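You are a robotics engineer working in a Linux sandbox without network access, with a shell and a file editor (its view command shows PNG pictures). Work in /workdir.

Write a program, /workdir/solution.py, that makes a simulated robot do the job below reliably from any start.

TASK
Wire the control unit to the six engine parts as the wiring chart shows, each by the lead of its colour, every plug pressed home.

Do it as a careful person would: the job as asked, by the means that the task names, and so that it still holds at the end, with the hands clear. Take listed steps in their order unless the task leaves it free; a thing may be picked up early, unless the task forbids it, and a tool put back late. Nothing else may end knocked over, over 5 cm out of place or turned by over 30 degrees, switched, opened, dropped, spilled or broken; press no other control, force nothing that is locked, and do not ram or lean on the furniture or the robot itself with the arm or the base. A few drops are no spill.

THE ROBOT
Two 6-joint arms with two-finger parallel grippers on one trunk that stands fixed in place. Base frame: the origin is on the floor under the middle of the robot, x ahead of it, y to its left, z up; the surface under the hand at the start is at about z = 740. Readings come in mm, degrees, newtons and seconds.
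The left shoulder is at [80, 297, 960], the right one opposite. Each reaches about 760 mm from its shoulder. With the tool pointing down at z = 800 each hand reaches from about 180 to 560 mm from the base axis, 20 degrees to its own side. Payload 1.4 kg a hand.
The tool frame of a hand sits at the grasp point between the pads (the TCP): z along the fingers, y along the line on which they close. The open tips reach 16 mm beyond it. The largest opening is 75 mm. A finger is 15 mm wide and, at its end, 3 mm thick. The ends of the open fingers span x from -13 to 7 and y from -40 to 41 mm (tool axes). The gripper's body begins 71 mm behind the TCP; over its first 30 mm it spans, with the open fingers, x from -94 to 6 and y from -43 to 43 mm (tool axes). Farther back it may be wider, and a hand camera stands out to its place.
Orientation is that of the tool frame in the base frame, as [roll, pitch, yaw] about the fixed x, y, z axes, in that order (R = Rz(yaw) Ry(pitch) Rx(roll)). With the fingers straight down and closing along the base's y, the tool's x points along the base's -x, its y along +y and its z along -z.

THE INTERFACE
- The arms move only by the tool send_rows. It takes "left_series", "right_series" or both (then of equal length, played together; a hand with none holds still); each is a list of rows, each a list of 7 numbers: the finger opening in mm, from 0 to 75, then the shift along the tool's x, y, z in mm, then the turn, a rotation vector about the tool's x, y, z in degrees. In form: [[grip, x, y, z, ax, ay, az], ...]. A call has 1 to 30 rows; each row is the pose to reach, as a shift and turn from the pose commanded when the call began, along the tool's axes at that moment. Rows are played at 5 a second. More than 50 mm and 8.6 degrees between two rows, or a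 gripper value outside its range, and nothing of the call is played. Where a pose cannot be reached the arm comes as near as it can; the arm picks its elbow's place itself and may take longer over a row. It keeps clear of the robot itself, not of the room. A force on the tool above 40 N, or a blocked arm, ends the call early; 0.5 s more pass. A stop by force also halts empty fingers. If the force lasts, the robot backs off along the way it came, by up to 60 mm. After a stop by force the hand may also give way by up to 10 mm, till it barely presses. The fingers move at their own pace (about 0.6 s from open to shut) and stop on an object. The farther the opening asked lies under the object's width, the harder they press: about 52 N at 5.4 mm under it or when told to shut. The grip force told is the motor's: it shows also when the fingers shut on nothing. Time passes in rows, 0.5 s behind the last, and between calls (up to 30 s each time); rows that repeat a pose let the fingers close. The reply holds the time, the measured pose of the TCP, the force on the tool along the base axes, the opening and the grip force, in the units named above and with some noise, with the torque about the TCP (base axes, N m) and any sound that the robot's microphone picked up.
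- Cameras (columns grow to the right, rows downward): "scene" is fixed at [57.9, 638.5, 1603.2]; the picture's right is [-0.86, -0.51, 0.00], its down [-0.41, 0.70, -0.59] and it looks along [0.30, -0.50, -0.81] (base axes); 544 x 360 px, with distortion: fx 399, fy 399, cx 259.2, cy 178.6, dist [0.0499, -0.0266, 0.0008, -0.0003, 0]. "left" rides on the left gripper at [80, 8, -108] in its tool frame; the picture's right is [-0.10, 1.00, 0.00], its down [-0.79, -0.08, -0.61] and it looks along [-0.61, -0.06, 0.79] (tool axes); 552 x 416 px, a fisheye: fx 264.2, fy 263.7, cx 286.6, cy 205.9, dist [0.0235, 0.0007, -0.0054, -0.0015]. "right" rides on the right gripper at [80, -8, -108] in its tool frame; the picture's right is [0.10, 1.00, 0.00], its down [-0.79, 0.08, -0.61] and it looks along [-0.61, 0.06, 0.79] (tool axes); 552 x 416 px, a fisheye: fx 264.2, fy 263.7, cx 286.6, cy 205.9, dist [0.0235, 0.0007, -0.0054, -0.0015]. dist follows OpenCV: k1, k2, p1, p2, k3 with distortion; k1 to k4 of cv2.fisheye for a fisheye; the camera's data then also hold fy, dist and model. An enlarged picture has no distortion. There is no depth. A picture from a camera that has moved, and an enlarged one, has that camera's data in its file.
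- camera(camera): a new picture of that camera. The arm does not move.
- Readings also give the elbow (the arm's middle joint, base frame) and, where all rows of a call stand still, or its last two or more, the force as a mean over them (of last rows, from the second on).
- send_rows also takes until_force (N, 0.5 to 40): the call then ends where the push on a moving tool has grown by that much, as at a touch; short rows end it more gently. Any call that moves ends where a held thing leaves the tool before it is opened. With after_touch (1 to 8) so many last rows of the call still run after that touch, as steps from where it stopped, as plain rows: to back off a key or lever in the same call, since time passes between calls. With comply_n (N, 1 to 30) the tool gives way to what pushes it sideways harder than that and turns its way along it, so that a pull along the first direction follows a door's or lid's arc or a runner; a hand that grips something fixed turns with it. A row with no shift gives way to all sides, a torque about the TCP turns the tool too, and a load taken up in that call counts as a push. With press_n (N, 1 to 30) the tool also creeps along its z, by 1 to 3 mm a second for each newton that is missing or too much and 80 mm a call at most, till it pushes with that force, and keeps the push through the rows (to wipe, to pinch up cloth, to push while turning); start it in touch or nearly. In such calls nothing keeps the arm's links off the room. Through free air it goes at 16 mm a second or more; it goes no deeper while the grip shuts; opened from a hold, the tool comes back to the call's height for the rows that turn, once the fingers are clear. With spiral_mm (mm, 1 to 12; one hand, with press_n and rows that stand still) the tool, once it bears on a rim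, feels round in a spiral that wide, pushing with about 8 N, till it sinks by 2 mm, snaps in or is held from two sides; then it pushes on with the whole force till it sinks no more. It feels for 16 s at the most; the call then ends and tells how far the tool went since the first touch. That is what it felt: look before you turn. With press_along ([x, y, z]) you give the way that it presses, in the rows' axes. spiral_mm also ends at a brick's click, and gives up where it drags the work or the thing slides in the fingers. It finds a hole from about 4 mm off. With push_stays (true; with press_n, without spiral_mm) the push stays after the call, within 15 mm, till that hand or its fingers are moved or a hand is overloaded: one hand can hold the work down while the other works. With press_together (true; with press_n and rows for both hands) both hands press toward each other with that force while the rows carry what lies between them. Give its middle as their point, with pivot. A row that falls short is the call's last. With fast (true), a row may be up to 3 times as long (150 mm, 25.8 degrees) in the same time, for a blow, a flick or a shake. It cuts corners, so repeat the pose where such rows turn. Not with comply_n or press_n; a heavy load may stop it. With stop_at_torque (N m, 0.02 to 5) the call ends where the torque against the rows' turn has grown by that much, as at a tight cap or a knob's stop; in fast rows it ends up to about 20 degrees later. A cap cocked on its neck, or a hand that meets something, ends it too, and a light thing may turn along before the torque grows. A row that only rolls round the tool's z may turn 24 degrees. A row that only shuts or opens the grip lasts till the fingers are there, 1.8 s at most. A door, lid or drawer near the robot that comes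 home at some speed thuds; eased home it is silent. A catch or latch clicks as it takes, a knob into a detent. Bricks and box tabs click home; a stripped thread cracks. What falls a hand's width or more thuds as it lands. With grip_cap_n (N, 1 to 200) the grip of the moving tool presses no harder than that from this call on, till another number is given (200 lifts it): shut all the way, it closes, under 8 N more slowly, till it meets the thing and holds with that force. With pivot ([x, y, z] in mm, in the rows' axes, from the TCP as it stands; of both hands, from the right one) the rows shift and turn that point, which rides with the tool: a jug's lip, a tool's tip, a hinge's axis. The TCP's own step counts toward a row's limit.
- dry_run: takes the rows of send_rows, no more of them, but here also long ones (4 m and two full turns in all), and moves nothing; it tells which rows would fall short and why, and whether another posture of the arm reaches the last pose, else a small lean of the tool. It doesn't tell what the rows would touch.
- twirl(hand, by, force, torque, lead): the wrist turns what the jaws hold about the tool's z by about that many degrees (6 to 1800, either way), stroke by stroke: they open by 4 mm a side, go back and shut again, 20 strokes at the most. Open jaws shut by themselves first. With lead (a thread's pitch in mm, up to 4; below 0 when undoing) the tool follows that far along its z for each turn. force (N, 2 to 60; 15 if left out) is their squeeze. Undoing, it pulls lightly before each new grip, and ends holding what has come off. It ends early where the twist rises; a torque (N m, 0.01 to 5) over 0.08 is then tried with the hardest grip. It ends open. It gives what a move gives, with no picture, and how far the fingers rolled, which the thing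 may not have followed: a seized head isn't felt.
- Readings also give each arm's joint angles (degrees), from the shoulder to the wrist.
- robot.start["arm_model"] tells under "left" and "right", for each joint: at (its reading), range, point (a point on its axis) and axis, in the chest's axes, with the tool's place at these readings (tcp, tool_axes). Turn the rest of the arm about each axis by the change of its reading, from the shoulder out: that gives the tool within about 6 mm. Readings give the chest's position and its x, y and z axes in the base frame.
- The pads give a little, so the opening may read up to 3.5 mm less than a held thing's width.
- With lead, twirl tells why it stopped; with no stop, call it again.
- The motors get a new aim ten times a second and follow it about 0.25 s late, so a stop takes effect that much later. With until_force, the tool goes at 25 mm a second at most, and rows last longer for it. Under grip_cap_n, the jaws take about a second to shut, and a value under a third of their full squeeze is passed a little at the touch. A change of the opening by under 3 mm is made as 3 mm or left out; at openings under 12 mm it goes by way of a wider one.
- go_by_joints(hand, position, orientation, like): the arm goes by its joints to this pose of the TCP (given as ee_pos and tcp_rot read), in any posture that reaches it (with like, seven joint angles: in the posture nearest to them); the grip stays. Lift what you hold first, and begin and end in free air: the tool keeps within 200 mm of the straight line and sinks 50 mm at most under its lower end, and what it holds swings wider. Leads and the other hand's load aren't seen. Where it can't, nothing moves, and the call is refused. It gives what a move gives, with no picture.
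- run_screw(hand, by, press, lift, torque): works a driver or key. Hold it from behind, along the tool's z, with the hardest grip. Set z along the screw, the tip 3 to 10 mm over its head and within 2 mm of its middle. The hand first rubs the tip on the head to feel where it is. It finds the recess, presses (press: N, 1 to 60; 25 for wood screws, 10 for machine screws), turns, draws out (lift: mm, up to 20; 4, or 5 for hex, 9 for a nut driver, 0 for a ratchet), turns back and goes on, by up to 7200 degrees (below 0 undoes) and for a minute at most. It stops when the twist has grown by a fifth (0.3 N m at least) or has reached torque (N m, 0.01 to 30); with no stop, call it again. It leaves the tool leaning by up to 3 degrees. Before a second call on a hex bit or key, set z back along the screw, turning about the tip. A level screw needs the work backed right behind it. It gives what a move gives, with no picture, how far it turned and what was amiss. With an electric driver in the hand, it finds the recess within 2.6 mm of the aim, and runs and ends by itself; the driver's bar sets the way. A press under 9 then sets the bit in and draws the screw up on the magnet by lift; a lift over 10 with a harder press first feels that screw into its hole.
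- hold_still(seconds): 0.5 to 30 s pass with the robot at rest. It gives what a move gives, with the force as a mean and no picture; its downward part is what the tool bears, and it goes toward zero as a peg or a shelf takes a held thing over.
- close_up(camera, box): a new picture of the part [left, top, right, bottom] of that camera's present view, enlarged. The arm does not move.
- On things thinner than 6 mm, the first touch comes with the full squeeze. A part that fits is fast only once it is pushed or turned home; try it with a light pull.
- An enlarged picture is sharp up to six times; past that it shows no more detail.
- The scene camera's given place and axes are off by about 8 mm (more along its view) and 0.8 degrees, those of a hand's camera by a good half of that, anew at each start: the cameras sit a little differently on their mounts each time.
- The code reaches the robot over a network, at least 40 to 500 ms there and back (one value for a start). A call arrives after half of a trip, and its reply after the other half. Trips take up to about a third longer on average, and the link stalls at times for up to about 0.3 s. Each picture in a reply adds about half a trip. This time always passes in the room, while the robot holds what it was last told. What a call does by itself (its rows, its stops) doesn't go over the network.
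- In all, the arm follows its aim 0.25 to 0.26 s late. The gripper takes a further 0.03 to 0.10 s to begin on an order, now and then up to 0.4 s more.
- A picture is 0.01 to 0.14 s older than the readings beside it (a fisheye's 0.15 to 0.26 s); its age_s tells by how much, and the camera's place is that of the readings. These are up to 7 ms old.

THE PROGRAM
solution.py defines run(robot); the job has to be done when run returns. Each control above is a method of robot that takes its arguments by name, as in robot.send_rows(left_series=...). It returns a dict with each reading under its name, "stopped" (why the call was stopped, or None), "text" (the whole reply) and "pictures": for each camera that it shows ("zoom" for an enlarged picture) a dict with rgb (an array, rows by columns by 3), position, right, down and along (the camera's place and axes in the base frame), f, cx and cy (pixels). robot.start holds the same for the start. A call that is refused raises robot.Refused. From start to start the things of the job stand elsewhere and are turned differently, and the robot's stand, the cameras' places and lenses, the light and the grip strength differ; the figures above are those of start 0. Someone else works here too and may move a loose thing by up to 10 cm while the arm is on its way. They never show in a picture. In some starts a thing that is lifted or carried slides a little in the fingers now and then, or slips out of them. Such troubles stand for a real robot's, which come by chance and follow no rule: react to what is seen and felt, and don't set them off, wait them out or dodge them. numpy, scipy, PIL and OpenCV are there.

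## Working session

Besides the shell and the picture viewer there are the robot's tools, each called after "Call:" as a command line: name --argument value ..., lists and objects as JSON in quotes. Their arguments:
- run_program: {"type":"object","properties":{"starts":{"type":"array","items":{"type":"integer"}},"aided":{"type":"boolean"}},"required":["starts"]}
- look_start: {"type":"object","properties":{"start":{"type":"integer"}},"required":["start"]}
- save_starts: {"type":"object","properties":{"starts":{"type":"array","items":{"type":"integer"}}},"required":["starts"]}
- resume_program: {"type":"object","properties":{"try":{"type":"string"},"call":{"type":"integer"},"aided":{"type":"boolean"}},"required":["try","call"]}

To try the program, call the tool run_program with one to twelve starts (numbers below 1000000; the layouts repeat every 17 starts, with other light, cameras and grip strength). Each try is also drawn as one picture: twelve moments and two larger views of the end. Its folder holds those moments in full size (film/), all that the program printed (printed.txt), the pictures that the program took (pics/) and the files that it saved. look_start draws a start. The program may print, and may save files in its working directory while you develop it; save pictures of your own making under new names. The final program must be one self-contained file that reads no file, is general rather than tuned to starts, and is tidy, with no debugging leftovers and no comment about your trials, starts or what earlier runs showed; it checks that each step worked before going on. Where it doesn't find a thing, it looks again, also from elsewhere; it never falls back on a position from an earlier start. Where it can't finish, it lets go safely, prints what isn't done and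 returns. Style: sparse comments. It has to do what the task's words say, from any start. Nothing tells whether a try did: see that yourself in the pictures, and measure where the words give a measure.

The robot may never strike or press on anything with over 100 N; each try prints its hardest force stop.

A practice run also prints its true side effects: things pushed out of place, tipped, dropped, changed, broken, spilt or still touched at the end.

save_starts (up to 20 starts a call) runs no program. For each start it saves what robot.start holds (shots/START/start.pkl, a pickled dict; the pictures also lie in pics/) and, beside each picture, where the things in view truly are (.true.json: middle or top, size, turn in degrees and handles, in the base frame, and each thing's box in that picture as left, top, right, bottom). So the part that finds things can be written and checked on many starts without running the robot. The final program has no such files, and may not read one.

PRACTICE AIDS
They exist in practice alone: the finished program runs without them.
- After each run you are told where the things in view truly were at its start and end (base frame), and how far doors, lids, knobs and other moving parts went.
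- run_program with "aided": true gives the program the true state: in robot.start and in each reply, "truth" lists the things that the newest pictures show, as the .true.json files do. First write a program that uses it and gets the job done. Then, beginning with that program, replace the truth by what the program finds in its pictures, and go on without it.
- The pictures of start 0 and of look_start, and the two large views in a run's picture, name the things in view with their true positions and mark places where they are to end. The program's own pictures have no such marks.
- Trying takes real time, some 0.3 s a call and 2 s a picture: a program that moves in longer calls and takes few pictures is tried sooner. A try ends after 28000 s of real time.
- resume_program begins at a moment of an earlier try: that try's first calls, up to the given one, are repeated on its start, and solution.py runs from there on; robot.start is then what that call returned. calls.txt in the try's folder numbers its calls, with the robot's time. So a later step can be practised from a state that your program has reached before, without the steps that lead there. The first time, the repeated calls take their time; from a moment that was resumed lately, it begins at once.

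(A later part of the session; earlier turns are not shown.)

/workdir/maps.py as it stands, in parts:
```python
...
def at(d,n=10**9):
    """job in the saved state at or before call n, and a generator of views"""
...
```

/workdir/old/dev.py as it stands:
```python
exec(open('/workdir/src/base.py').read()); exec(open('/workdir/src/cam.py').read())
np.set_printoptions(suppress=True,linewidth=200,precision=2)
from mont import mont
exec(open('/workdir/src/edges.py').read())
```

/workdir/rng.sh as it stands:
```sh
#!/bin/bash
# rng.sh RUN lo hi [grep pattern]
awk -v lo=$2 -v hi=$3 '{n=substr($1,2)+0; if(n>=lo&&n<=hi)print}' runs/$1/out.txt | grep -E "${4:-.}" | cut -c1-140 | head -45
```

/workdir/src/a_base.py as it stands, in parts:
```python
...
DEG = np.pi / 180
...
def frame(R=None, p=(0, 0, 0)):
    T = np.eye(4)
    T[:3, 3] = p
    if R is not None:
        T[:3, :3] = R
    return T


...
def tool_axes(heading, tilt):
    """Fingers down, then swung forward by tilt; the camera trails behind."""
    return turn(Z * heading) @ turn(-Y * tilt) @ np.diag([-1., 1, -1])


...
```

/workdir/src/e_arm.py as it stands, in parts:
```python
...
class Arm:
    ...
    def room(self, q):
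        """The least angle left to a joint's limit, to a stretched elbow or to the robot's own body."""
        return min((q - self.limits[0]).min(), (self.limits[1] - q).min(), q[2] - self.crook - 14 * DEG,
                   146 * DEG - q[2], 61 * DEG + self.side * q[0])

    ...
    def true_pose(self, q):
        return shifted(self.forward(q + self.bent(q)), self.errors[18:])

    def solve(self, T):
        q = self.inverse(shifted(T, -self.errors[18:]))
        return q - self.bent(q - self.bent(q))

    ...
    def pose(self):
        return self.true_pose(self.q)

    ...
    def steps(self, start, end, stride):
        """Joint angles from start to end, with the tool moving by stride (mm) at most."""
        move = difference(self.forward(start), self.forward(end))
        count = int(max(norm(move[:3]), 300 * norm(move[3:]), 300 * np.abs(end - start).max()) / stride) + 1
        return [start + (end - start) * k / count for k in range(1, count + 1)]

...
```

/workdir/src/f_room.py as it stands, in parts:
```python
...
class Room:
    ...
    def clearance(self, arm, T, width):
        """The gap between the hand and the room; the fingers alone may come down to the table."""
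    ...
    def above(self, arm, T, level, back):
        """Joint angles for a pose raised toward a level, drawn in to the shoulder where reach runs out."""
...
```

```bash
cd /workdir && cat src/g_map.py src/h_find.py src/z_dev.py
```

```text
# ---------------------------------------------------------------- leads on the table

CELL = 2.
CELLS = np.moveaxis(np.mgrid[-380:140:CELL, -680:680:CELL], 0, -1)
NEAR_EDGE, TABLE_END = -305., 615.
CABLE_RADIUS = 2.3
LEAD = 490.
STRIDE = 5.
# The way in which a thin cable shifts the wood's colour, and how far that may be off, in degrees.
TINTS = {'red': (-15, 22), 'orange': (36, 22), 'yellow': (100, 25), 'green': (165, 30), 'blue': (245, 35), 'white': (243, 30)}


def edge_gap(places):
    return np.minimum(places[..., 0] - NEAR_EDGE, TABLE_END - np.abs(places[..., 1]))


def bench_gap(places):
    return box_distance(places, (0, -452), (400, 452))


def on_map(image, places):
    return sample(image, (places[..., 1::-1] - CELLS[0, 0, ::-1]) / CELL)


def distances(mask):
    return CELL * cv2.distanceTransform(np.uint8(~mask), cv2.DIST_L2, 3).clip(0, 200)


def bearing(v):
    return np.arctan2(v[..., 1], v[..., 0])


def compass(angle):
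    return np.stack([np.cos(angle), np.sin(angle)], -1)


def disc(radius):
    r = int(radius / CELL + 1)
    weights = ramp(norm(np.moveaxis(np.mgrid[-r:r + 1, -r:r + 1], 0, -1)) * CELL, radius + 1, radius - 1)
    return (weights / weights.sum()).astype(np.float32)


def tints(rgb):
    """How much each pixel of a flat picture is tinted toward each lead's colour, against the wood round it."""
    logs, wood = np.log(np.maximum(rgb, 0) + 8), np.float32(likeness(rgb, 'wood') > .9)[..., None]
    ground = cv2.GaussianBlur(np.dstack([logs * wood, wood]), (0, 0), 9) + 1e-3 * np.r_[np.log(WOOD + 8), 1]
    red, green, blue = np.moveaxis(cv2.GaussianBlur(logs, (0, 0), .6) - ground[..., :3] / ground[..., 3:], -1, 0)
    way, size = np.arctan2(green - blue, red - green), np.hypot(green - blue, red - green)
    masks = {colour: ramp(size, .07, .26) * ramp(np.abs(wrap(way - angle * DEG)), (off + 10) * DEG, (off - 6) * DEG)
             for colour, (angle, off) in TINTS.items()}
    masks['white'] *= ramp(red + green, -.1, .15)
    masks['blue'] *= ramp(red - blue, -.25, -.6) * ramp(red, 0, -.15)
    return {colour: np.float32(mask) for colour, mask in masks.items()}


def trace(mask, start, headings, length):
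    """The smooth path from a plug's middle that keeps best to a cable."""
    ridge = cv2.GaussianBlur(mask, (0, 0), .9)
    ridge = np.minimum(1.3 * ridge, 1) - .5 * cv2.GaussianBlur(mask, (0, 0), 4)
    bends = np.array([0, 5, -5, 11, -11, 20, -20]) * DEG
    paths, scores = np.tile(start[:2], (len(headings), 1, 1)), np.zeros(len(headings))
    for step in range(int(length / STRIDE)):
        options = bends[:3] if step < 5 else bends
        ahead = (headings[:, None] + options).ravel()
        places = paths[:, -1].repeat(len(options), 0) + STRIDE * compass(ahead)
        gains = (scores[:, None] - 2.5 * options ** 2).ravel() + on_map(ridge, places) * (step > 3)
        order = np.argsort(-gains)
        _, first = np.unique(np.rint(np.c_[places / 2.5, wrap(ahead) / .15])[order] @ (1e6, 1e3, 1), return_index=True)
        keep = order[np.sort(first)[:500]]
        paths, headings, scores = np.concatenate([paths[keep // len(options)], places[keep, None]], 1), ahead[keep], gains[keep]
    return paths[0]


class Survey:
    """The table from above, in the bench frame, pieced together from wide pictures."""

    def __init__(self, room):
        self.room, self.range = room, np.full(CELLS.shape[:2], 620.)
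        self.cables, self.bodies = ({colour: np.zeros(CELLS.shape[:2], np.float32) for colour in CHART} for _ in range(2))

    def add(self, view):
        T = inv(view.pose) @ self.room.bench
        points = apply(T, np.dstack([CELLS, np.full(CELLS.shape[:2], CABLE_RADIUS - SOCKET_HEIGHT)]))
        nearer = (norm(points) < self.range) & (np.minimum(edge_gap(CELLS), bench_gap(CELLS)) > -5)
        nearer[nearer] = view.sees(points[nearer], 6.)
        rgb, eye = sample(view.rgb, view.project(points)), inv(T)[:3, 3]
        self.range[nearer] = norm(points)[nearer]
        for colour, tint in tints(rgb).items():
            body = likeness(rgb, colour) * (ramp(tint, .2, .6) if colour == 'white' else 1)
            for name in set(CHART[colour]) & set(self.room.seated):
                plug = np.array([-BODY[0], SOCKETS[name]])
                body[norm(CELLS - plug - (plug - eye[:2]) * SOCKET_HEIGHT / eye[2]) < 24] = 0
            self.cables[colour][nearer], self.bodies[colour][nearer] = tint[nearer], body[nearer]

    def blobs(self, colour):
        """Where plugs of a colour may lie, the likeliest first."""
        mask = self.bodies[colour]
        full = cv2.filter2D(mask, -1, disc(10)) - .6 * np.maximum(cv2.filter2D(mask, -1, disc(34)) - .3, 0)
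        full = cv2.GaussianBlur(full, (0, 0), 1.5)
        peaks = (full == cv2.dilate(full, np.ones((11, 11), np.uint8))) & (full > .4)
        return sorted(zip(full[peaks], CELLS[peaks]), key=lambda blob: -blob[0])

    def clutter(self, colours):
        return np.max([self.cables[colour] for colour in colours] + [np.zeros_like(self.range, np.float32)], 0)

    def gaps(self, colours):
        """How far each place is from leads of these colours."""
        count, labels, stats, _ = cv2.connectedComponentsWithStats(np.uint8(self.clutter(colours) > .5))
        return distances((labels > 0) & (stats[labels, cv2.CC_STAT_AREA] > 12))

    def legs(self, colour):
        """From each loose plug of a colour, the path of its cable to a little past the middle."""
        mask, found = self.cables[colour], []
        for full, place in self.blobs(colour)[:4]:
            path = trace(mask, place, np.arange(0, 360, 10) * DEG, LEAD / 2 + 15)
            found.append((full + on_map(mask, path[5:30]).mean(), path))
        found.sort(key=lambda leg: -leg[0])
        log('legs', colour, [(score, path[0]) for score, path in found if score > .9])
        return [path for score, path in found if score > 1][:len(self.room.free_sockets(colour))]


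# ---------------------------------------------------------------- finding loose plugs

def attitude(T):
    """A plug's heading, pitch and roll, with whichever face is up taken as its top."""
    heading, pitch, roll = Rotation.from_matrix(T[:3, :3]).as_euler('ZYX')
    return heading, pitch, wrap(2 * roll) / 2


def underside(T):
    return T[2, 3] - np.abs(T[2, :3]) @ (BODY - 1.5) - 1.5


ALONG = -5.
BESIDE = np.stack(np.meshgrid(np.arange(-44., 36, 2), (1, -1), (13., 16, 19, 22), (-4.5, 3, 9), indexing='ij'), -1)
BESIDE = np.stack([BESIDE[..., 0], BESIDE[..., 1] * BESIDE[..., 2], BESIDE[..., 3]], -1)


class Plug:
    """A loose plug, and what lies beside it, as seen in enlarged pictures."""

    def __init__(self, colour, place):
        self.colour, self.place, self.pose, self.sights = colour, place, None, []

    def look(self, arm, reach):
        """Looks for the plug within reach of its last place and tells whether it is there."""
        camera = arm.pose @ arm.mount
        view = arm.zoom(apply(inv(camera), self.place), 38 + reach)
        starts, fits = list(match_lying(view, self.place, self.colour, reach)), []
        if self.pose is not None:
            T = inv(camera) @ self.pose
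            starts.append(Patch(view, T[:3, 3], self.colour).match(T, 4))
        for (score, T), bonus in zip(starts, (.1, 0, .05)):
            fit, share = fit_plug(view, T, self.colour, [4, 4, 4, .08, .08, .1])
            fits.append((score + share + bonus, score, share, camera @ fit))
        _, score, share, pose = max(fits, key=lambda fit: fit[0])
        log('inspect', self.colour, score, share, pose[:3, 3], np.array(attitude(pose)) / DEG)
        if score + share < .55 or share < .35:
            return False
        if self.pose is not None and (norm(pose[:3, 3] - self.place) > 12 or pose[:3, 0] @ self.pose[:3, 0] < .9):
            self.sights = []
        self.pose, self.place = pose, pose[:3, 3]
        points = apply(frame(about(2, heading_of(pose)), self.place), BESIDE.reshape(-1, 3))
        inside, own, eye = apply(inv(camera), points), apply(inv(pose), points), apply(inv(pose), camera[:3, 3])
        rgb = sample(view.rgb, view.project(inside))
        filled = np.max([likeness(rgb, colour) for colour in (*CHART, 'dark')], 0) > .5
        behind = own + 3 * (own - eye)
        seen = view.sees(inside, 1.5) & ~np.any([hidden(behind, eye, solid, 1.5) for solid in (BODY_SOLID, TAIL_SOLID, NOSE_SOLID)], 0)
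        self.sights.append(np.where(seen, filled, 2).reshape(BESIDE.shape[:-1]))
        return True

    def landing(self):
        """How crowded the plug is, where along it the fingers best come down, and how much higher they must stay."""
        filled = (np.min(self.sights, 0) == 1).mean(2).max(1)
        x = BESIDE[:, 0, 0, 0, 0] - ALONG
        crowding, offset = min((filled[np.abs(x - offset) < 8, 1:].max() + .2 * bool(offset) + abs(offset) / 200, offset)
                               for offset in (0, -10, -18, -28, 12, 20, 28))
        return crowding, offset, 4. * (filled[(x > min(offset, 0) - 8) & (x < max(offset, 0) + 8), 0].max() > .3)

    def covered(self):
        """Whether a cable may lie over the plug's front."""
        return (np.min(self.sights, 0) == 1)[np.abs(BESIDE[:, 0, 0, 0, 0] - 8) < 16, ..., 1:].mean() > .03



# ---- development wrapper
import pickle, traceback, glob, os, copy, time as _time
_OUT = None
def _r(v):
    if isinstance(v, (float, np.floating)): return round(float(v), 2)
    if isinstance(v, (list, tuple)): return '(' + ' '.join(str(_r(x)) for x in v) + ')'
    return v
def log(*a):
    if _OUT is not None:
        with np.printoptions(suppress=True, precision=2, linewidth=200):
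            print(f'[{len(_REC.calls)}]', *[_r(v) for v in a], file=_OUT, flush=True)

def _strip(r):
    r = dict(r)
    r['pictures'] = {k: {a: b for a, b in p.items() if a != 'rgb'} for k, p in r.get('pictures', {}).items()}
    return r

def _load(d):
    start, calls = pickle.load(open(d + '/log.pkl', 'rb'))
    fs = sorted((f for f in glob.glob(d + '/pics/*.png') if '/000_' not in f), key=lambda f: int(f.split('/')[-1].split('_')[0]))
    todo = [p for c in calls if c[0] in ('camera', 'close_up') for p in c[2].get('pictures', {}).values() if 'file' not in p]
    for p, f in zip(todo, fs[len(fs) - len(todo):]): p['file'] = f
    return start, calls

_ARM = 'errors aim way grip synced q width force readings sounds'.split()
def _dump(job):
    c = job.calibration; n = job.arms.index
    return copy.deepcopy(dict(arms=[{k: getattr(a, k) for k in _ARM} for a in job.arms], sights=[(n(s[0]), *s[1:]) for s in c.sights],
        fingers={n(a): v for a, v in c.fingers.items()}, bench=c.bench, seated=job.room.seated, parked=[n(a) for a in job.parked], active=n(job.active),
        job={k: getattr(job, k) for k in 'staged passed expected laid tried counts layers'.split() if hasattr(job, k)}))
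def _restore(job, s):
    A = job.arms; c = job.calibration
    for a, d in zip(A, s['arms']): a.__dict__.update(d)
    c.sights = [(A[x[0]], *x[1:]) for x in s['sights']]; c.fingers = {A[k]: v for k, v in s['fingers'].items()}; c.bench = s['bench']
    job.room.seated = s['seated']; job.parked = {A[k] for k in s['parked']}; job.active = A[s['active']]; job.__dict__.update(s['job'])

class Recorder:
    def __init__(s, robot, start, past):
        s.robot, s.start, s.Refused, s.calls, s.past = robot, start, robot.Refused, list(past), past
    def __getattr__(s, name):
        def call(**kw):
            try:
                r = getattr(s.robot, name)(**kw)
            except s.Refused as e:
                s.calls.append((name, kw, {'refused': str(e)})); raise
            s.calls.append((name, kw, _strip(r)))
            return r
        return call

_STATES = {}
_advance = Job.advance
def _adv(self, colour):
    _STATES[len(_REC.calls)] = _dump(self); log('STEP', colour)
    return _advance(self, colour)
Job.advance = _adv
_audit = Job.audit
def _aud(self, names):
    _STATES[len(_REC.calls)] = _dump(self); log('STEP audit')
    return _audit(self, names)
Job.audit = _aud

_run = run
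def run(robot):
    global _OUT, _REC
    start, past = robot.start, []
    if robot.start['time_s'] > 0:
        for line in open('/workdir/resume.txt'):
            d, n = line.split()
            start, past = _load('/workdir/runs/' + d); past = past[:int(n)]
            last = [c[2]['time_s'] for c in past if 'time_s' in c[2]][-1]
            if abs(last - robot.start['time_s']) < .2: break
        else: raise SystemError('no such state')
        state = pickle.load(open('/workdir/runs/' + d + '/states.pkl', 'rb'))[int(n)]
        Job.prepare = lambda job: _restore(job, state)
    _OUT = open('out.txt', 'w'); _REC = Recorder(robot, start, past)
    t = _time.process_time()
    try:
        _run(_REC)
    except Exception:
        print(traceback.format_exc()[-400:]); traceback.print_exc(file=_OUT)
    finally:
        log('cpu', _time.process_time() - t)
        pickle.dump((start, _REC.calls), open('log.pkl', 'wb')); pickle.dump(_STATES, open('states.pkl', 'wb')); _OUT.close()
```

```bash
cd /workdir && ls runs | tail -30 && grep -h "lag" runs/02[6-9]*/out.txt runs/030*/out.txt | awk '{print int($3)}' | sort -n | uniq -c && cat sim.py | head -60
```

```text
027_start29
027_start30
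027_start31
028_start24
028_start25
028_start27
029_start32
029_start33
029_start34
029_start35
029_start36
029_start37
029_start38
029_start39
029_start40
029_start41
029_start42
029_start43
030_start44
030_start45
030_start46
030_start47
030_start48
030_start49
030_start50
030_start52
030_start53
030_start54
030_start57
030_start58
      5 12
      5 13
      5 14
      3 15
      1 16
      6 17
      3 18
      2 19
      4 20
      1 21
      1 22
      1 29
      1 32
      1 49
      1 50
"""sim.py RUN... : plays the lead-moving plan on a painted map"""
from maps import *
COL={'red':(0,0,220),'blue':(220,60,0),'green':(0,160,0),'yellow':(0,220,230),'orange':(0,120,255),'white':(255,255,255)}
_log=log
import dev; dev.log=lambda *a:None
def px(P): return np.int32(np.round((np.asarray(P)[:,::-1]-CELLS[0,0,::-1])/CELL))
def paint(S,c,line,plugs):
    S.cables[c][:]=0; S.bodies[c][:]=0
    cv2.polylines(S.cables[c],[px(line)],False,1.,2)
    for p in plugs:
        for m in(S.cables[c],S.bodies[c]): cv2.circle(m,tuple(map(int,px([p])[0])),6,1.,-1)
def hairpin(end,h,length):
    u,v=compass(h),compass(h+np.pi/2); off=length-HAIRPIN
    t=np.linspace(-np.pi/2,np.pi/2,12)
    line=np.array([end+u*length+v*30]+[end+u*(28-28*np.cos(a))-v*28*np.sin(a) for a in t]+[end+u*(length-2*off)-v*30])
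    return line,[line[0],line[-1]]
def show(S,t):
    im=np.full((*CELLS.shape[:2],3),40,np.uint8); im[np.minimum(edge_gap(CELLS),bench_gap(CELLS))>0]=(90,110,130)
    for c in CHART: im[S.cables[c]>.5]=COL[c]
    im=cv2.resize(im[28:225,20:660][::-1,::-1],None,fx=.6,fy=.6,interpolation=cv2.INTER_AREA); cv2.putText(im,t,(60,12),0,.45,(0,255,255),1); return im
ims=[]
for d in sys.argv[1:]:
    job,gen,rb=at(d); job.room.seated.clear(); job.staged=None; job.counts.clear(); job.tried.clear(); S=Survey(job.room)
    idx=[i for i,c in enumerate(rb.calls) if c[0]=='camera']; first=min(pickle.load(open(rb.d+'/states.pkl','rb')))
    for i,v in gen([i for i in idx if i>=first][:5]): S.add(v)
    job.survey=lambda *a:S; job.lies_over=lambda *a:False; out=[]
    def move_lead(m):
        c,pinch,path,middle,hop=m; job.passed=c if hop else None
        end,h,length,price,cost,a0,a1=pinch.goal; paint(S,c,*hairpin(end,h*DEG,length))
        out.append(f"{'h' if hop else 's' if job.staged==c else 'p'}{c[0].upper()}{pinch.arm.name[0]}{"f"*int(a0*a1<0)}({cost:.0f} y{middle[1]:.0f})")
    job.move_lead=move_lead; t=time.time()
    for c in ORDER:
        for k in range(12):
            try: job.arrange(c)
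            except Trouble as e: out.append('!'+str(e))
            if job.staged==c: break
        if c in('blue','green','white','orange'): ims.append(show(S,d[-2:]+' '+c))
        ys=[SOCKETS[n] for n in CHART[c]]; t_=np.linspace(0,np.pi,30); depth=-loop_area(c)[0][0]
        paint(S,c,np.c_[-depth*np.sin(t_)**.8,np.mean(ys)+np.ptp(ys)/2*np.cos(t_)],[])
        for n in CHART[c]: job.room.seated[n]=c
    print(d[-2:],' '.join(out),round(time.time()-t))
mont(ims,'v/m%s.png'%os.environ.get('N',''),4,rot=False)
```

```bash
cd /workdir && cat t46.py && ls runs/030*45* | head -20 && grep -n "STEP\|TROUBLE" runs/030*45*/out.txt | sed -n '60,110p' | cut -c1-150
```

```text
from maps import *
d=sys.argv[1]; job,gen,rb=at(d,int(sys.argv[2]))
for n in range(int(sys.argv[2]),int(sys.argv[3])+1):
    c=rb.calls[n-1]
    if c[0]!='send_rows': continue
    h='left' if 'left_series' in c[1] else 'right'; a=job.arms[h=='right']; a.read(c[2]); T=a.pose
    print(n,h[0],len(c[1][h+'_series']),np.round(a.q/DEG),apply(inv(job.room.bench),T[:3,3]).round(),'w',a.width,a.force,'clear',round(job.room.clearance(a,T,a.width)),'strand',round(job.room.strand_gap(T)),c[2].get('heard') or '')
calls.txt
film
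film.png
log.pkl
out.txt
pics
printed.txt
solution.py
states.pkl
538:[1161] TROUBLE no clear way for the left arm
539:[1161] STEP green
540:[1161] TROUBLE no clear way for the left arm
541:[1161] STEP green
542:[1161] TROUBLE no clear way for the left arm
543:[1161] STEP green
544:[1161] TROUBLE no clear way for the left arm
545:[1161] STEP green
546:[1161] TROUBLE no clear way for the left arm
547:[1161] STEP green
548:[1161] TROUBLE no clear way for the left arm
549:[1161] STEP green
550:[1161] TROUBLE no clear way for the left arm
551:[1161] STEP green
552:[1161] TROUBLE no clear way for the left arm
553:[1161] STEP green
554:[1161] TROUBLE no clear way for the left arm
555:[1161] STEP green
556:[1161] TROUBLE no clear way for the left arm
557:[1161] STEP yellow
558:[1161] TROUBLE no clear way for the left arm
559:[1161] STEP yellow
560:[1161] TROUBLE no clear way for the left arm
561:[1161] STEP yellow
562:[1161] TROUBLE no clear way for the left arm
563:[1161] STEP yellow
564:[1161] TROUBLE no clear way for the left arm
565:[1161] STEP yellow
566:[1161] TROUBLE no clear way for the left arm
567:[1161] STEP yellow
568:[1161] TROUBLE no clear way for the left arm
569:[1161] STEP yellow
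570:[1161] TROUBLE no clear way for the left arm
571:[1161] STEP yellow
572:[1161] TROUBLE no clear way for the left arm
573:[1161] STEP yellow
574:[1161] TROUBLE no clear way for the left arm
575:[1161] STEP yellow
576:[1161] TROUBLE no clear way for the left arm
577:[1161] STEP yellow
578:[1161] TROUBLE no clear way for the left arm
579:[1161] STEP yellow
580:[1161] TROUBLE no clear way for the left arm
581:[1161] STEP yellow
582:[1161] TROUBLE no clear way for the left arm
583:[1161] STEP yellow
584:[1161] TROUBLE no clear way for the left arm
585:[1161] STEP yellow
586:[1161] TROUBLE no clear way for the left arm
587:[1161] STEP yellow
588:[1161] TROUBLE no clear way for the left arm
```

```bash
cd /workdir && cat > t50.py <<'EOF'
from maps import *
job,gen,rb=at('030_start45',1161)
a=job.arms[0]; room=job.room
print(np.round(a.q/DEG), a.width, a.room(a.q)/DEG, room.clearance(a,a.pose,a.width), a.pose[:3,3])
goal = frame(tool_axes(25 * DEG * a.side, 12 * DEG), (290, 440 * a.side, 1010))
start,end=a.pose,a.solve(goal); width=a.width
for extra in (0,40,90,150):
  for back in (0,35,80):
    up=room.above(a,start,150+extra,back)
    path=up+room.above(a,goal,150+extra,back)+[end]
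    poses=[a.true_pose(q) for x,y in zip([a.q]+path,path) for q in a.steps(x,y,20)]
    print(extra,back,len(up),np.round([room.clearance(a,T,width) for T in poses][:14]),np.round([T[2,3] for T in poses][:14]))
EOF
python3 t50.py; ./rng.sh 030_start45 1140 1161 | cut -c1-170 | head -20; python3 t46.py 030_start45 1150 1161
```

```text
[-56.  61.  67.  79. -41. -52.] 31.1 4.8662464732594435 9.59473887107302 [323.94  56.14 803.76]
0 0 1 [ 4. -2.  0.  2. 13. 25. 40. 40. 40. 40. 40. 40. 40. 40.] [822. 840. 857. 874. 890. 896. 902. 907. 913. 918. 924. 929. 935. 940.]
0 35 1 [ 4. -2.  0.  2. 13. 25. 40. 40. 40. 40. 40. 40. 40. 40.] [822. 840. 857. 874. 890. 896. 902. 907. 913. 918. 924. 929. 935. 940.]
0 80 1 [ 4. -2.  0.  2. 13. 25. 40. 40. 40. 40. 40. 40. 40. 40.] [822. 840. 857. 874. 890. 896. 902. 907. 913. 918. 924. 929. 935. 940.]
40 0 1 [ 5. -1. -2.  1.  2. 19. 36. 40. 40. 40. 40. 40. 40. 40.] [820. 835. 851. 865. 880. 886. 892. 899. 905. 911. 917. 923. 929. 935.]
40 35 1 [ 5. -1. -2.  1.  2. 19. 36. 40. 40. 40. 40. 40. 40. 40.] [820. 835. 851. 865. 880. 886. 892. 899. 905. 911. 917. 923. 929. 935.]
40 80 1 [ 5. -1. -2.  1.  2. 19. 36. 40. 40. 40. 40. 40. 40. 40.] [820. 835. 851. 865. 880. 886. 892. 899. 905. 911. 917. 923. 929. 935.]
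90 0 1 [ 6.  1.  3.  6. 24. 40. 40. 40. 40. 40. 40. 40. 40. 40.] [822. 840. 857. 874. 881. 888. 895. 902. 909. 915. 922. 928. 934. 941.]
90 35 1 [ 6.  1.  3.  6. 24. 40. 40. 40. 40. 40. 40. 40. 40. 40.] [822. 840. 857. 874. 881. 888. 895. 902. 909. 915. 922. 928. 934. 941.]
90 80 1 [ 6.  1.  3.  6. 24. 40. 40. 40. 40. 40. 40. 40. 40. 40.] [822. 840. 857. 874. 881. 888. 895. 902. 909. 915. 922. 928. 934. 941.]
150 0 1 [ 4. -2. -4. 17. 36. 40. 40. 40. 40. 40. 40. 40. 40. 40.] [820. 836. 851. 860. 870. 879. 888. 897. 906. 915. 924. 932. 941. 949.]
150 35 1 [ 4. -2. -4. 17. 36. 40. 40. 40. 40. 40. 40. 40. 40. 40.] [820. 836. 851. 860. 870. 879. 888. 897. 906. 915. 924. 932. 941. 949.]
150 80 1 [ 4. -2. -4. 17. 36. 40. 40. 40. 40. 40. 40. 40. 40. 40.] [820. 836. 851. 860. 870. 879. 888. 897. 906. 915. 924. 932. 941. 949.]
[1140] inspect green 0.67 0.85 [384.29  82.1  756.33] [-19.06  -6.94  63.87]
[1141] inspect green 0.56 0.79 [414.   104.29 751.27] [24.44  1.98 88.46]
[1141] best 14.0 None
[1141] PLAN green [-69.53   6.51] 24.44 left (31 False 0) None 14.0
[1143] inspect green 0.58 0.8 [417.28 105.82 750.58] [25.02  0.9  88.14]
[1146] inspect green 0.44 0.68 [418.59 106.41 749.94] [25.27  0.29 89.29]
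[1148] down 0.25 0 4.0 [0.45 0.11 0.38] [-1.4 -1.4  1.7]
[1149] grip 13.3
[1151] held 0.42 0.95 0.95 [ 0.51 -0.02 -0.01  0.42  0.27 -0.67] 13.3
[1151] lay [-145.    0.] [  2.02  12.   -42.  ] 13.3
[1161] STEP green
[1161] TROUBLE no clear way for the left arm
[1161] STEP green
[1161] TROUBLE no clear way for the left arm
[1161] STEP green
[1161] TROUBLE no clear way for the left arm
[1161] STEP green
[1161] TROUBLE no clear way for the left arm
[1161] STEP green
[1161] TROUBLE no clear way for the left arm
1150 l 6 [-34.  32. 110.  22. -24. -60.] [-78.  10.   7.] w 13.3 [ 0.6  0.8 -2. ] clear 40 strand 29 
1152 l 5 [-37.  30. 103.  37. -26. -58.] [-90.   5.  46.] w 12.9 [-3.1  3.4 -0.2] clear 40 strand 59 
1153 l 5 [-43.  38.  92.  53. -33. -54.] [-119.   -1.   41.] w 12.9 [-3.7  4.9 -0.1] clear 40 strand 74 
1154 l 5 [-50.  47.  81.  69. -39. -50.] [-143.   -8.   48.] w 12.9 [-2.8  6.1  0.6] clear 30 strand 97 
1155 l 4 [-53.  55.  79.  70. -41. -49.] [-153.  -10.   12.] w 12.9 [ 0.8 -1.9  0.6] clear 17 strand 83 
1156 l 4 [-53.  58.  79.  67. -41. -49.] [-153.  -10.   -7.] w 12.9 [-1.6  2.1  1.5] clear 17 strand 77 
1157 l 3 [-53.  59.  79.  66. -41. -48.] [-154.   -9.  -18.] w 12.9 [-0.7  1.3  0.7] clear 17 strand 74 
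1158 l 4 [-53.  59.  79.  66. -42. -48.] [-153.   -9.  -18.] w 22.0 [-1.   1.4  0.6] clear 17 strand 74 
1159 l 10 [-55.  66.  65.  75. -41. -51.] [-149.  -40.  -18.] w 22.0 [0.3 0.6 0.2] clear 20 strand 95 
1160 l 4 [-55.  66.  66.  75. -42. -50.] [-149.  -38.  -15.] w 30.8 [0.  1.9 1.9] clear 20 strand 93 
1161 l 6 [-56.  61.  67.  79. -41. -52.] [-160.  -42.   17.] w 31.1 [ 2.2 -4.9 -1.8] clear 10 strand 100 
```

```bash
cd /workdir && for d in runs/02[6-9]* runs/030*; do grep -H -E "lag|pop|caught|PLAN" $d/out.txt | grep -B1 -A1 " lag " | sed 's#runs/##; s#/out.txt:# #' | cut -c1-120; done | grep -v "^--" | head -120
```

```text
027_start22 [66] PLAN stage red red left [ -59.4 -207.5] ([-115.   40.] 90.0 250.0 2.29 2.93)
027_start22 [76] lag 15.48 [ 4.6 -7.4 -1.1]
027_start22 [91] PLAN red [-145.3   268.77] 104.45 left (23 False 0) 2 6.5
027_start23 [646] PLAN orange [-130.54  -35.96] -50.4 right (31 False 0) THROTTLE 5.63
027_start23 [689] lag 15.09 [ 1.5 -0.6 -0.6]
027_start23 [690] lag 14.41 [ 4.9  0.6 -0.4]
027_start23 [691] lag 17.46 [-0.2 -0.6  1.2]
027_start23 [692] lag 16.9 [ 1.4 -0.4  1.6]
027_start23 [702] PLAN orange [-75.49 -67.84] 34.52 right (31 False 0) 5 0.13
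027_start30 [231] PLAN stage blue blue right [ -76.48 -444.41] ([-235. -260.] 60.0 225.0 0.0 8.33)
027_start30 [245] lag 13.82 [3.3 3.8 3.1]
027_start30 [255] PLAN blue [-156.22  -92.38] 56.55 left (31 False 0) 1 2.44
027_start30 [640] PLAN stage orange orange right [-177.17 -333.39] ([-205. -245.] 40.0 90.0 0.0 2.69)
027_start30 [652] lag 20.08 [-4.  -7.  -4.4]
027_start30 [653] TROUBLE the orange lead is caught
027_start30 [1110] PLAN white [-105.54  219.69] 57.63 left (31 False 0) COIL 3.29
027_start30 [1123] lag 29.0 [-5.7  7.4 -2.1]
027_start30 [1124] TROUBLE the white lead is caught
027_start30 [1128] HEARD pop
027_start30 [1128] lag 20.84 [-5.7  7.6 -0.2]
027_start30 [1193] PLAN stage blue blue left [ -69.23 -104.57] ([-250.  100.] 70.0 240.0 7.84 2.61)
027_start30 [1550] PLAN park blue left [-132.02  -89.83] ([-55. 190.] 110.0 255.0 6.36 1.07)
027_start30 [1565] lag 19.98 [ 1.7 -3.2 -3.1]
027_start30 [1566] lag 49.25 [ 1.4 -8.5 -6.3]
027_start30 [1567] TROUBLE the blue lead is caught
027_start30 [1697] PLAN white [-136.22 -123.45] 64.79 left (31 False 0) 6 3.86
027_start30 [1742] lag 18.15 [-3.9  4.2 -0.4]
027_start30 [1743] lag 18.57 [-3.5  4.6 -0.6]
027_start30 [1744] lag 20.47 [-4.5  5.2 -1.4]
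027_start30 [1761] PLAN stage blue blue left [-78.78 365.72] ([-235.  280.] 60.0 230.0 6.46 2.71)
027_start30 [1960] PLAN stage white white right [-136.9  -185.11] ([-160. -275.] 80.0 90.0 0.0 2.76)
027_start30 [1971] lag 20.47 [ 0.4 -1.5 -3.8]
027_start30 [1972] TROUBLE the white lead is caught
027_start30 [2005] PLAN stage white white right [-123.73 -194.13] ([-160. -275.] 80.0 85.0 0.25 2.74)
027_start30 [2015] lag 21.77 [ 7.9  5.  -0.1]
027_start30 [2016] TROUBLE the white lead is caught
027_start31 [355] PLAN park white right [-63.53  14.07] ([-250. -560.] 40.0 225.0 1.0 1.49)
027_start31 [363] lag 12.47 [-1.3 -2.4 -1.9]
027_start31 [385] PLAN park orange left [-248.58  324.99] ([-160.  250.] 70.0 230.0 3.58 1.2)
029_start33 [116] PLAN park white left [-21.35 402.6 ] ([-265.  565.] -30.0 225.0 1.0 4.17 -88.26 -88.26)
029_start33 [126] lag 13.26 [-6.7 -1.3 -1.1]
029_start33 [148] PLAN stage red left [-121.32 -145.92] ([-220.  -95.] 60.0 225.0 0.0 0.96 31.31 31.31)
029_start33 [778] PLAN orange [-130.45 -383.99] -74.14 right (31 False 0) THROTTLE 6.15
029_start33 [818] lag 13.46 [ 1.3  0.1 -0.9]
029_start33 [819] lag 14.44 [0.2 0.1 0.4]
029_start33 [828] PLAN orange [ -82.38 -314.97] 5.17 right (31 False 0) THROTTLE 1.87
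029_start37 [698] PLAN white [ -68.6  -222.69] -15.95 right (31 False 10) 6 1.48
029_start37 [732] lag 15.65 [ 0.6  0.7 -1. ]
029_start37 [733] lag 17.29 [0.8 1.6 1.3]
029_start37 [734] lag 17.8 [1.2 1.4 1.1]
029_start37 [747] PLAN white [ -79.58 -104.28] 22.44 left (31 False 0) 6 0.14
029_start40 [37] PLAN park orange right [-150.73   90.52] ([-265. -575.] 30.0 225.0 0.0 6.31 88.66 88.66)
029_start40 [46] lag 14.73 [0.8 1.6 4.4]
029_start40 [77] PLAN park white left [-23.18 413.49] ([-265.  565.] -30.0 230.0 1.28 4.44 -79.58 -79.58)
029_start42 [204] PLAN red [-120.11  113.07] 31.55 left (31 False 10) PEDAL 2.67
029_start42 [239] lag 17.44 [ 4.6  3.2 -2.1]
029_start42 [240] lag 17.99 [2.  1.8 0.2]
029_start42 [241] lag 22.92 [-0.3  1.1  1.9]
029_start42 [261] PLAN stage red left [-67.99 267.22] ([-160.  250.] 40.0 90.0 0.5 0.92 11.81 11.81)
030_start44 [73] PLAN park green left [-109.19  428.57] ([-235.  250.] 70.0 225.0 0.4 6.93 96.37 96.37)
030_start44 [82] lag 14.28 [-2.1 -0.4  9.3]
030_start44 [83] lag 12.47 [-5.2 -1.3 10.9]
030_start44 [115] PLAN stage red left [ -76.25 -139.87] ([-250.  115.] 50.0 230.0 0.75 2.53 101.18 101.18)
030_start47 [74] PLAN park orange right [-177.44  -72.55] ([ -25. -560.] 160.0 225.0 0.0 5.12 -116.55 -116.55)
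030_start47 [82] lag 13.35 [2.6 2.8 1.8]
030_start47 [111] PLAN park white left [-26.81 390.89] ([-235.  145.] -80.0 230.0 1.27 5.97 -88.14 -88.14)
030_start49 [925] PLAN stage white right [-184.48 -236.16] ([-265. -245.] -60.0 120.0 1.5 4.77 14.59 14.59)
030_start49 [936] lag 32.74 [ -3.6  -0.7 -13.8]
030_start49 [937] HEARD pop
030_start50 [110] PLAN park white left [-21.55 402.93] ([-265.  565.] -30.0 225.0 1.0 4.17 -90.24 -90.24)
030_start50 [120] lag 13.43 [-7.5 -0.8 -1.8]
030_start50 [144] PLAN park yellow right [-166.09 -391.29] ([-205. -185.] -90.0 225.0 0.0 1.93 92.45 -92.45)
030_start52 [485] PLAN park white right [-212.66 -195.75] ([-160. -455.] 70.0 245.0 4.87 9.55 36.02 36.02)
030_start52 [496] lag 12.47 [-3.2 -4.4 -2.8]
030_start52 [516] PLAN stage green left [-239.57   40.99] ([-250.  130.] -50.0 225.0 0.0 0.71 -85.94 -85.94)
030_start53 [729] PLAN yellow [-102.24 -156.3 ] 56.09 right (31 False 0) CRANK 0.33
030_start53 [825] lag 14.45 [-3.3 -4.1  0.7]
030_start53 [826] lag 19.9 [-0.8 -1.6  0.8]
030_start53 [827] lag 17.4 [-0.5  0.7  1.4]
030_start53 [837] PLAN yellow [-125.65  -38.85] 14.98 left (31 False 0) 3 0.27
030_start53 [1133] PLAN stage orange right [-162.68 -163.14] ([-190. -560.] 70.0 230.0 2.82 4.39 103.08 103.08)
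030_start53 [1144] lag 50.35 [ 4.4 -3.1 -9.3]
030_start53 [1147] TROUBLE the orange lead is caught
030_start57 [37] PLAN park orange right [-143.29   84.97] ([-265. -590.] 30.0 225.0 0.0 6.56 104.44 104.44)
030_start57 [45] lag 12.54 [2.4 3.  4.3]
030_start57 [79] PLAN park white left [-20.94 411.2 ] ([-265.  565.] -30.0 225.0 1.0 4.17 -74.67 -74.67)
030_start57 [90] lag 12.12 [-5.4  1.3 -0.2]
030_start57 [112] PLAN stage red right [ -48.36 -182.38] ([-280. -110.] 50.0 280.0 3.34 6.28 -11.24 -11.24)
030_start57 [179] PLAN red [-60.79  51.45] -9.96 left (31 False -20) PEDAL 3.78
030_start57 [195] lag 18.44 [ 5.2 -4.6 -1.1]
030_start57 [196] HEARD pop
```

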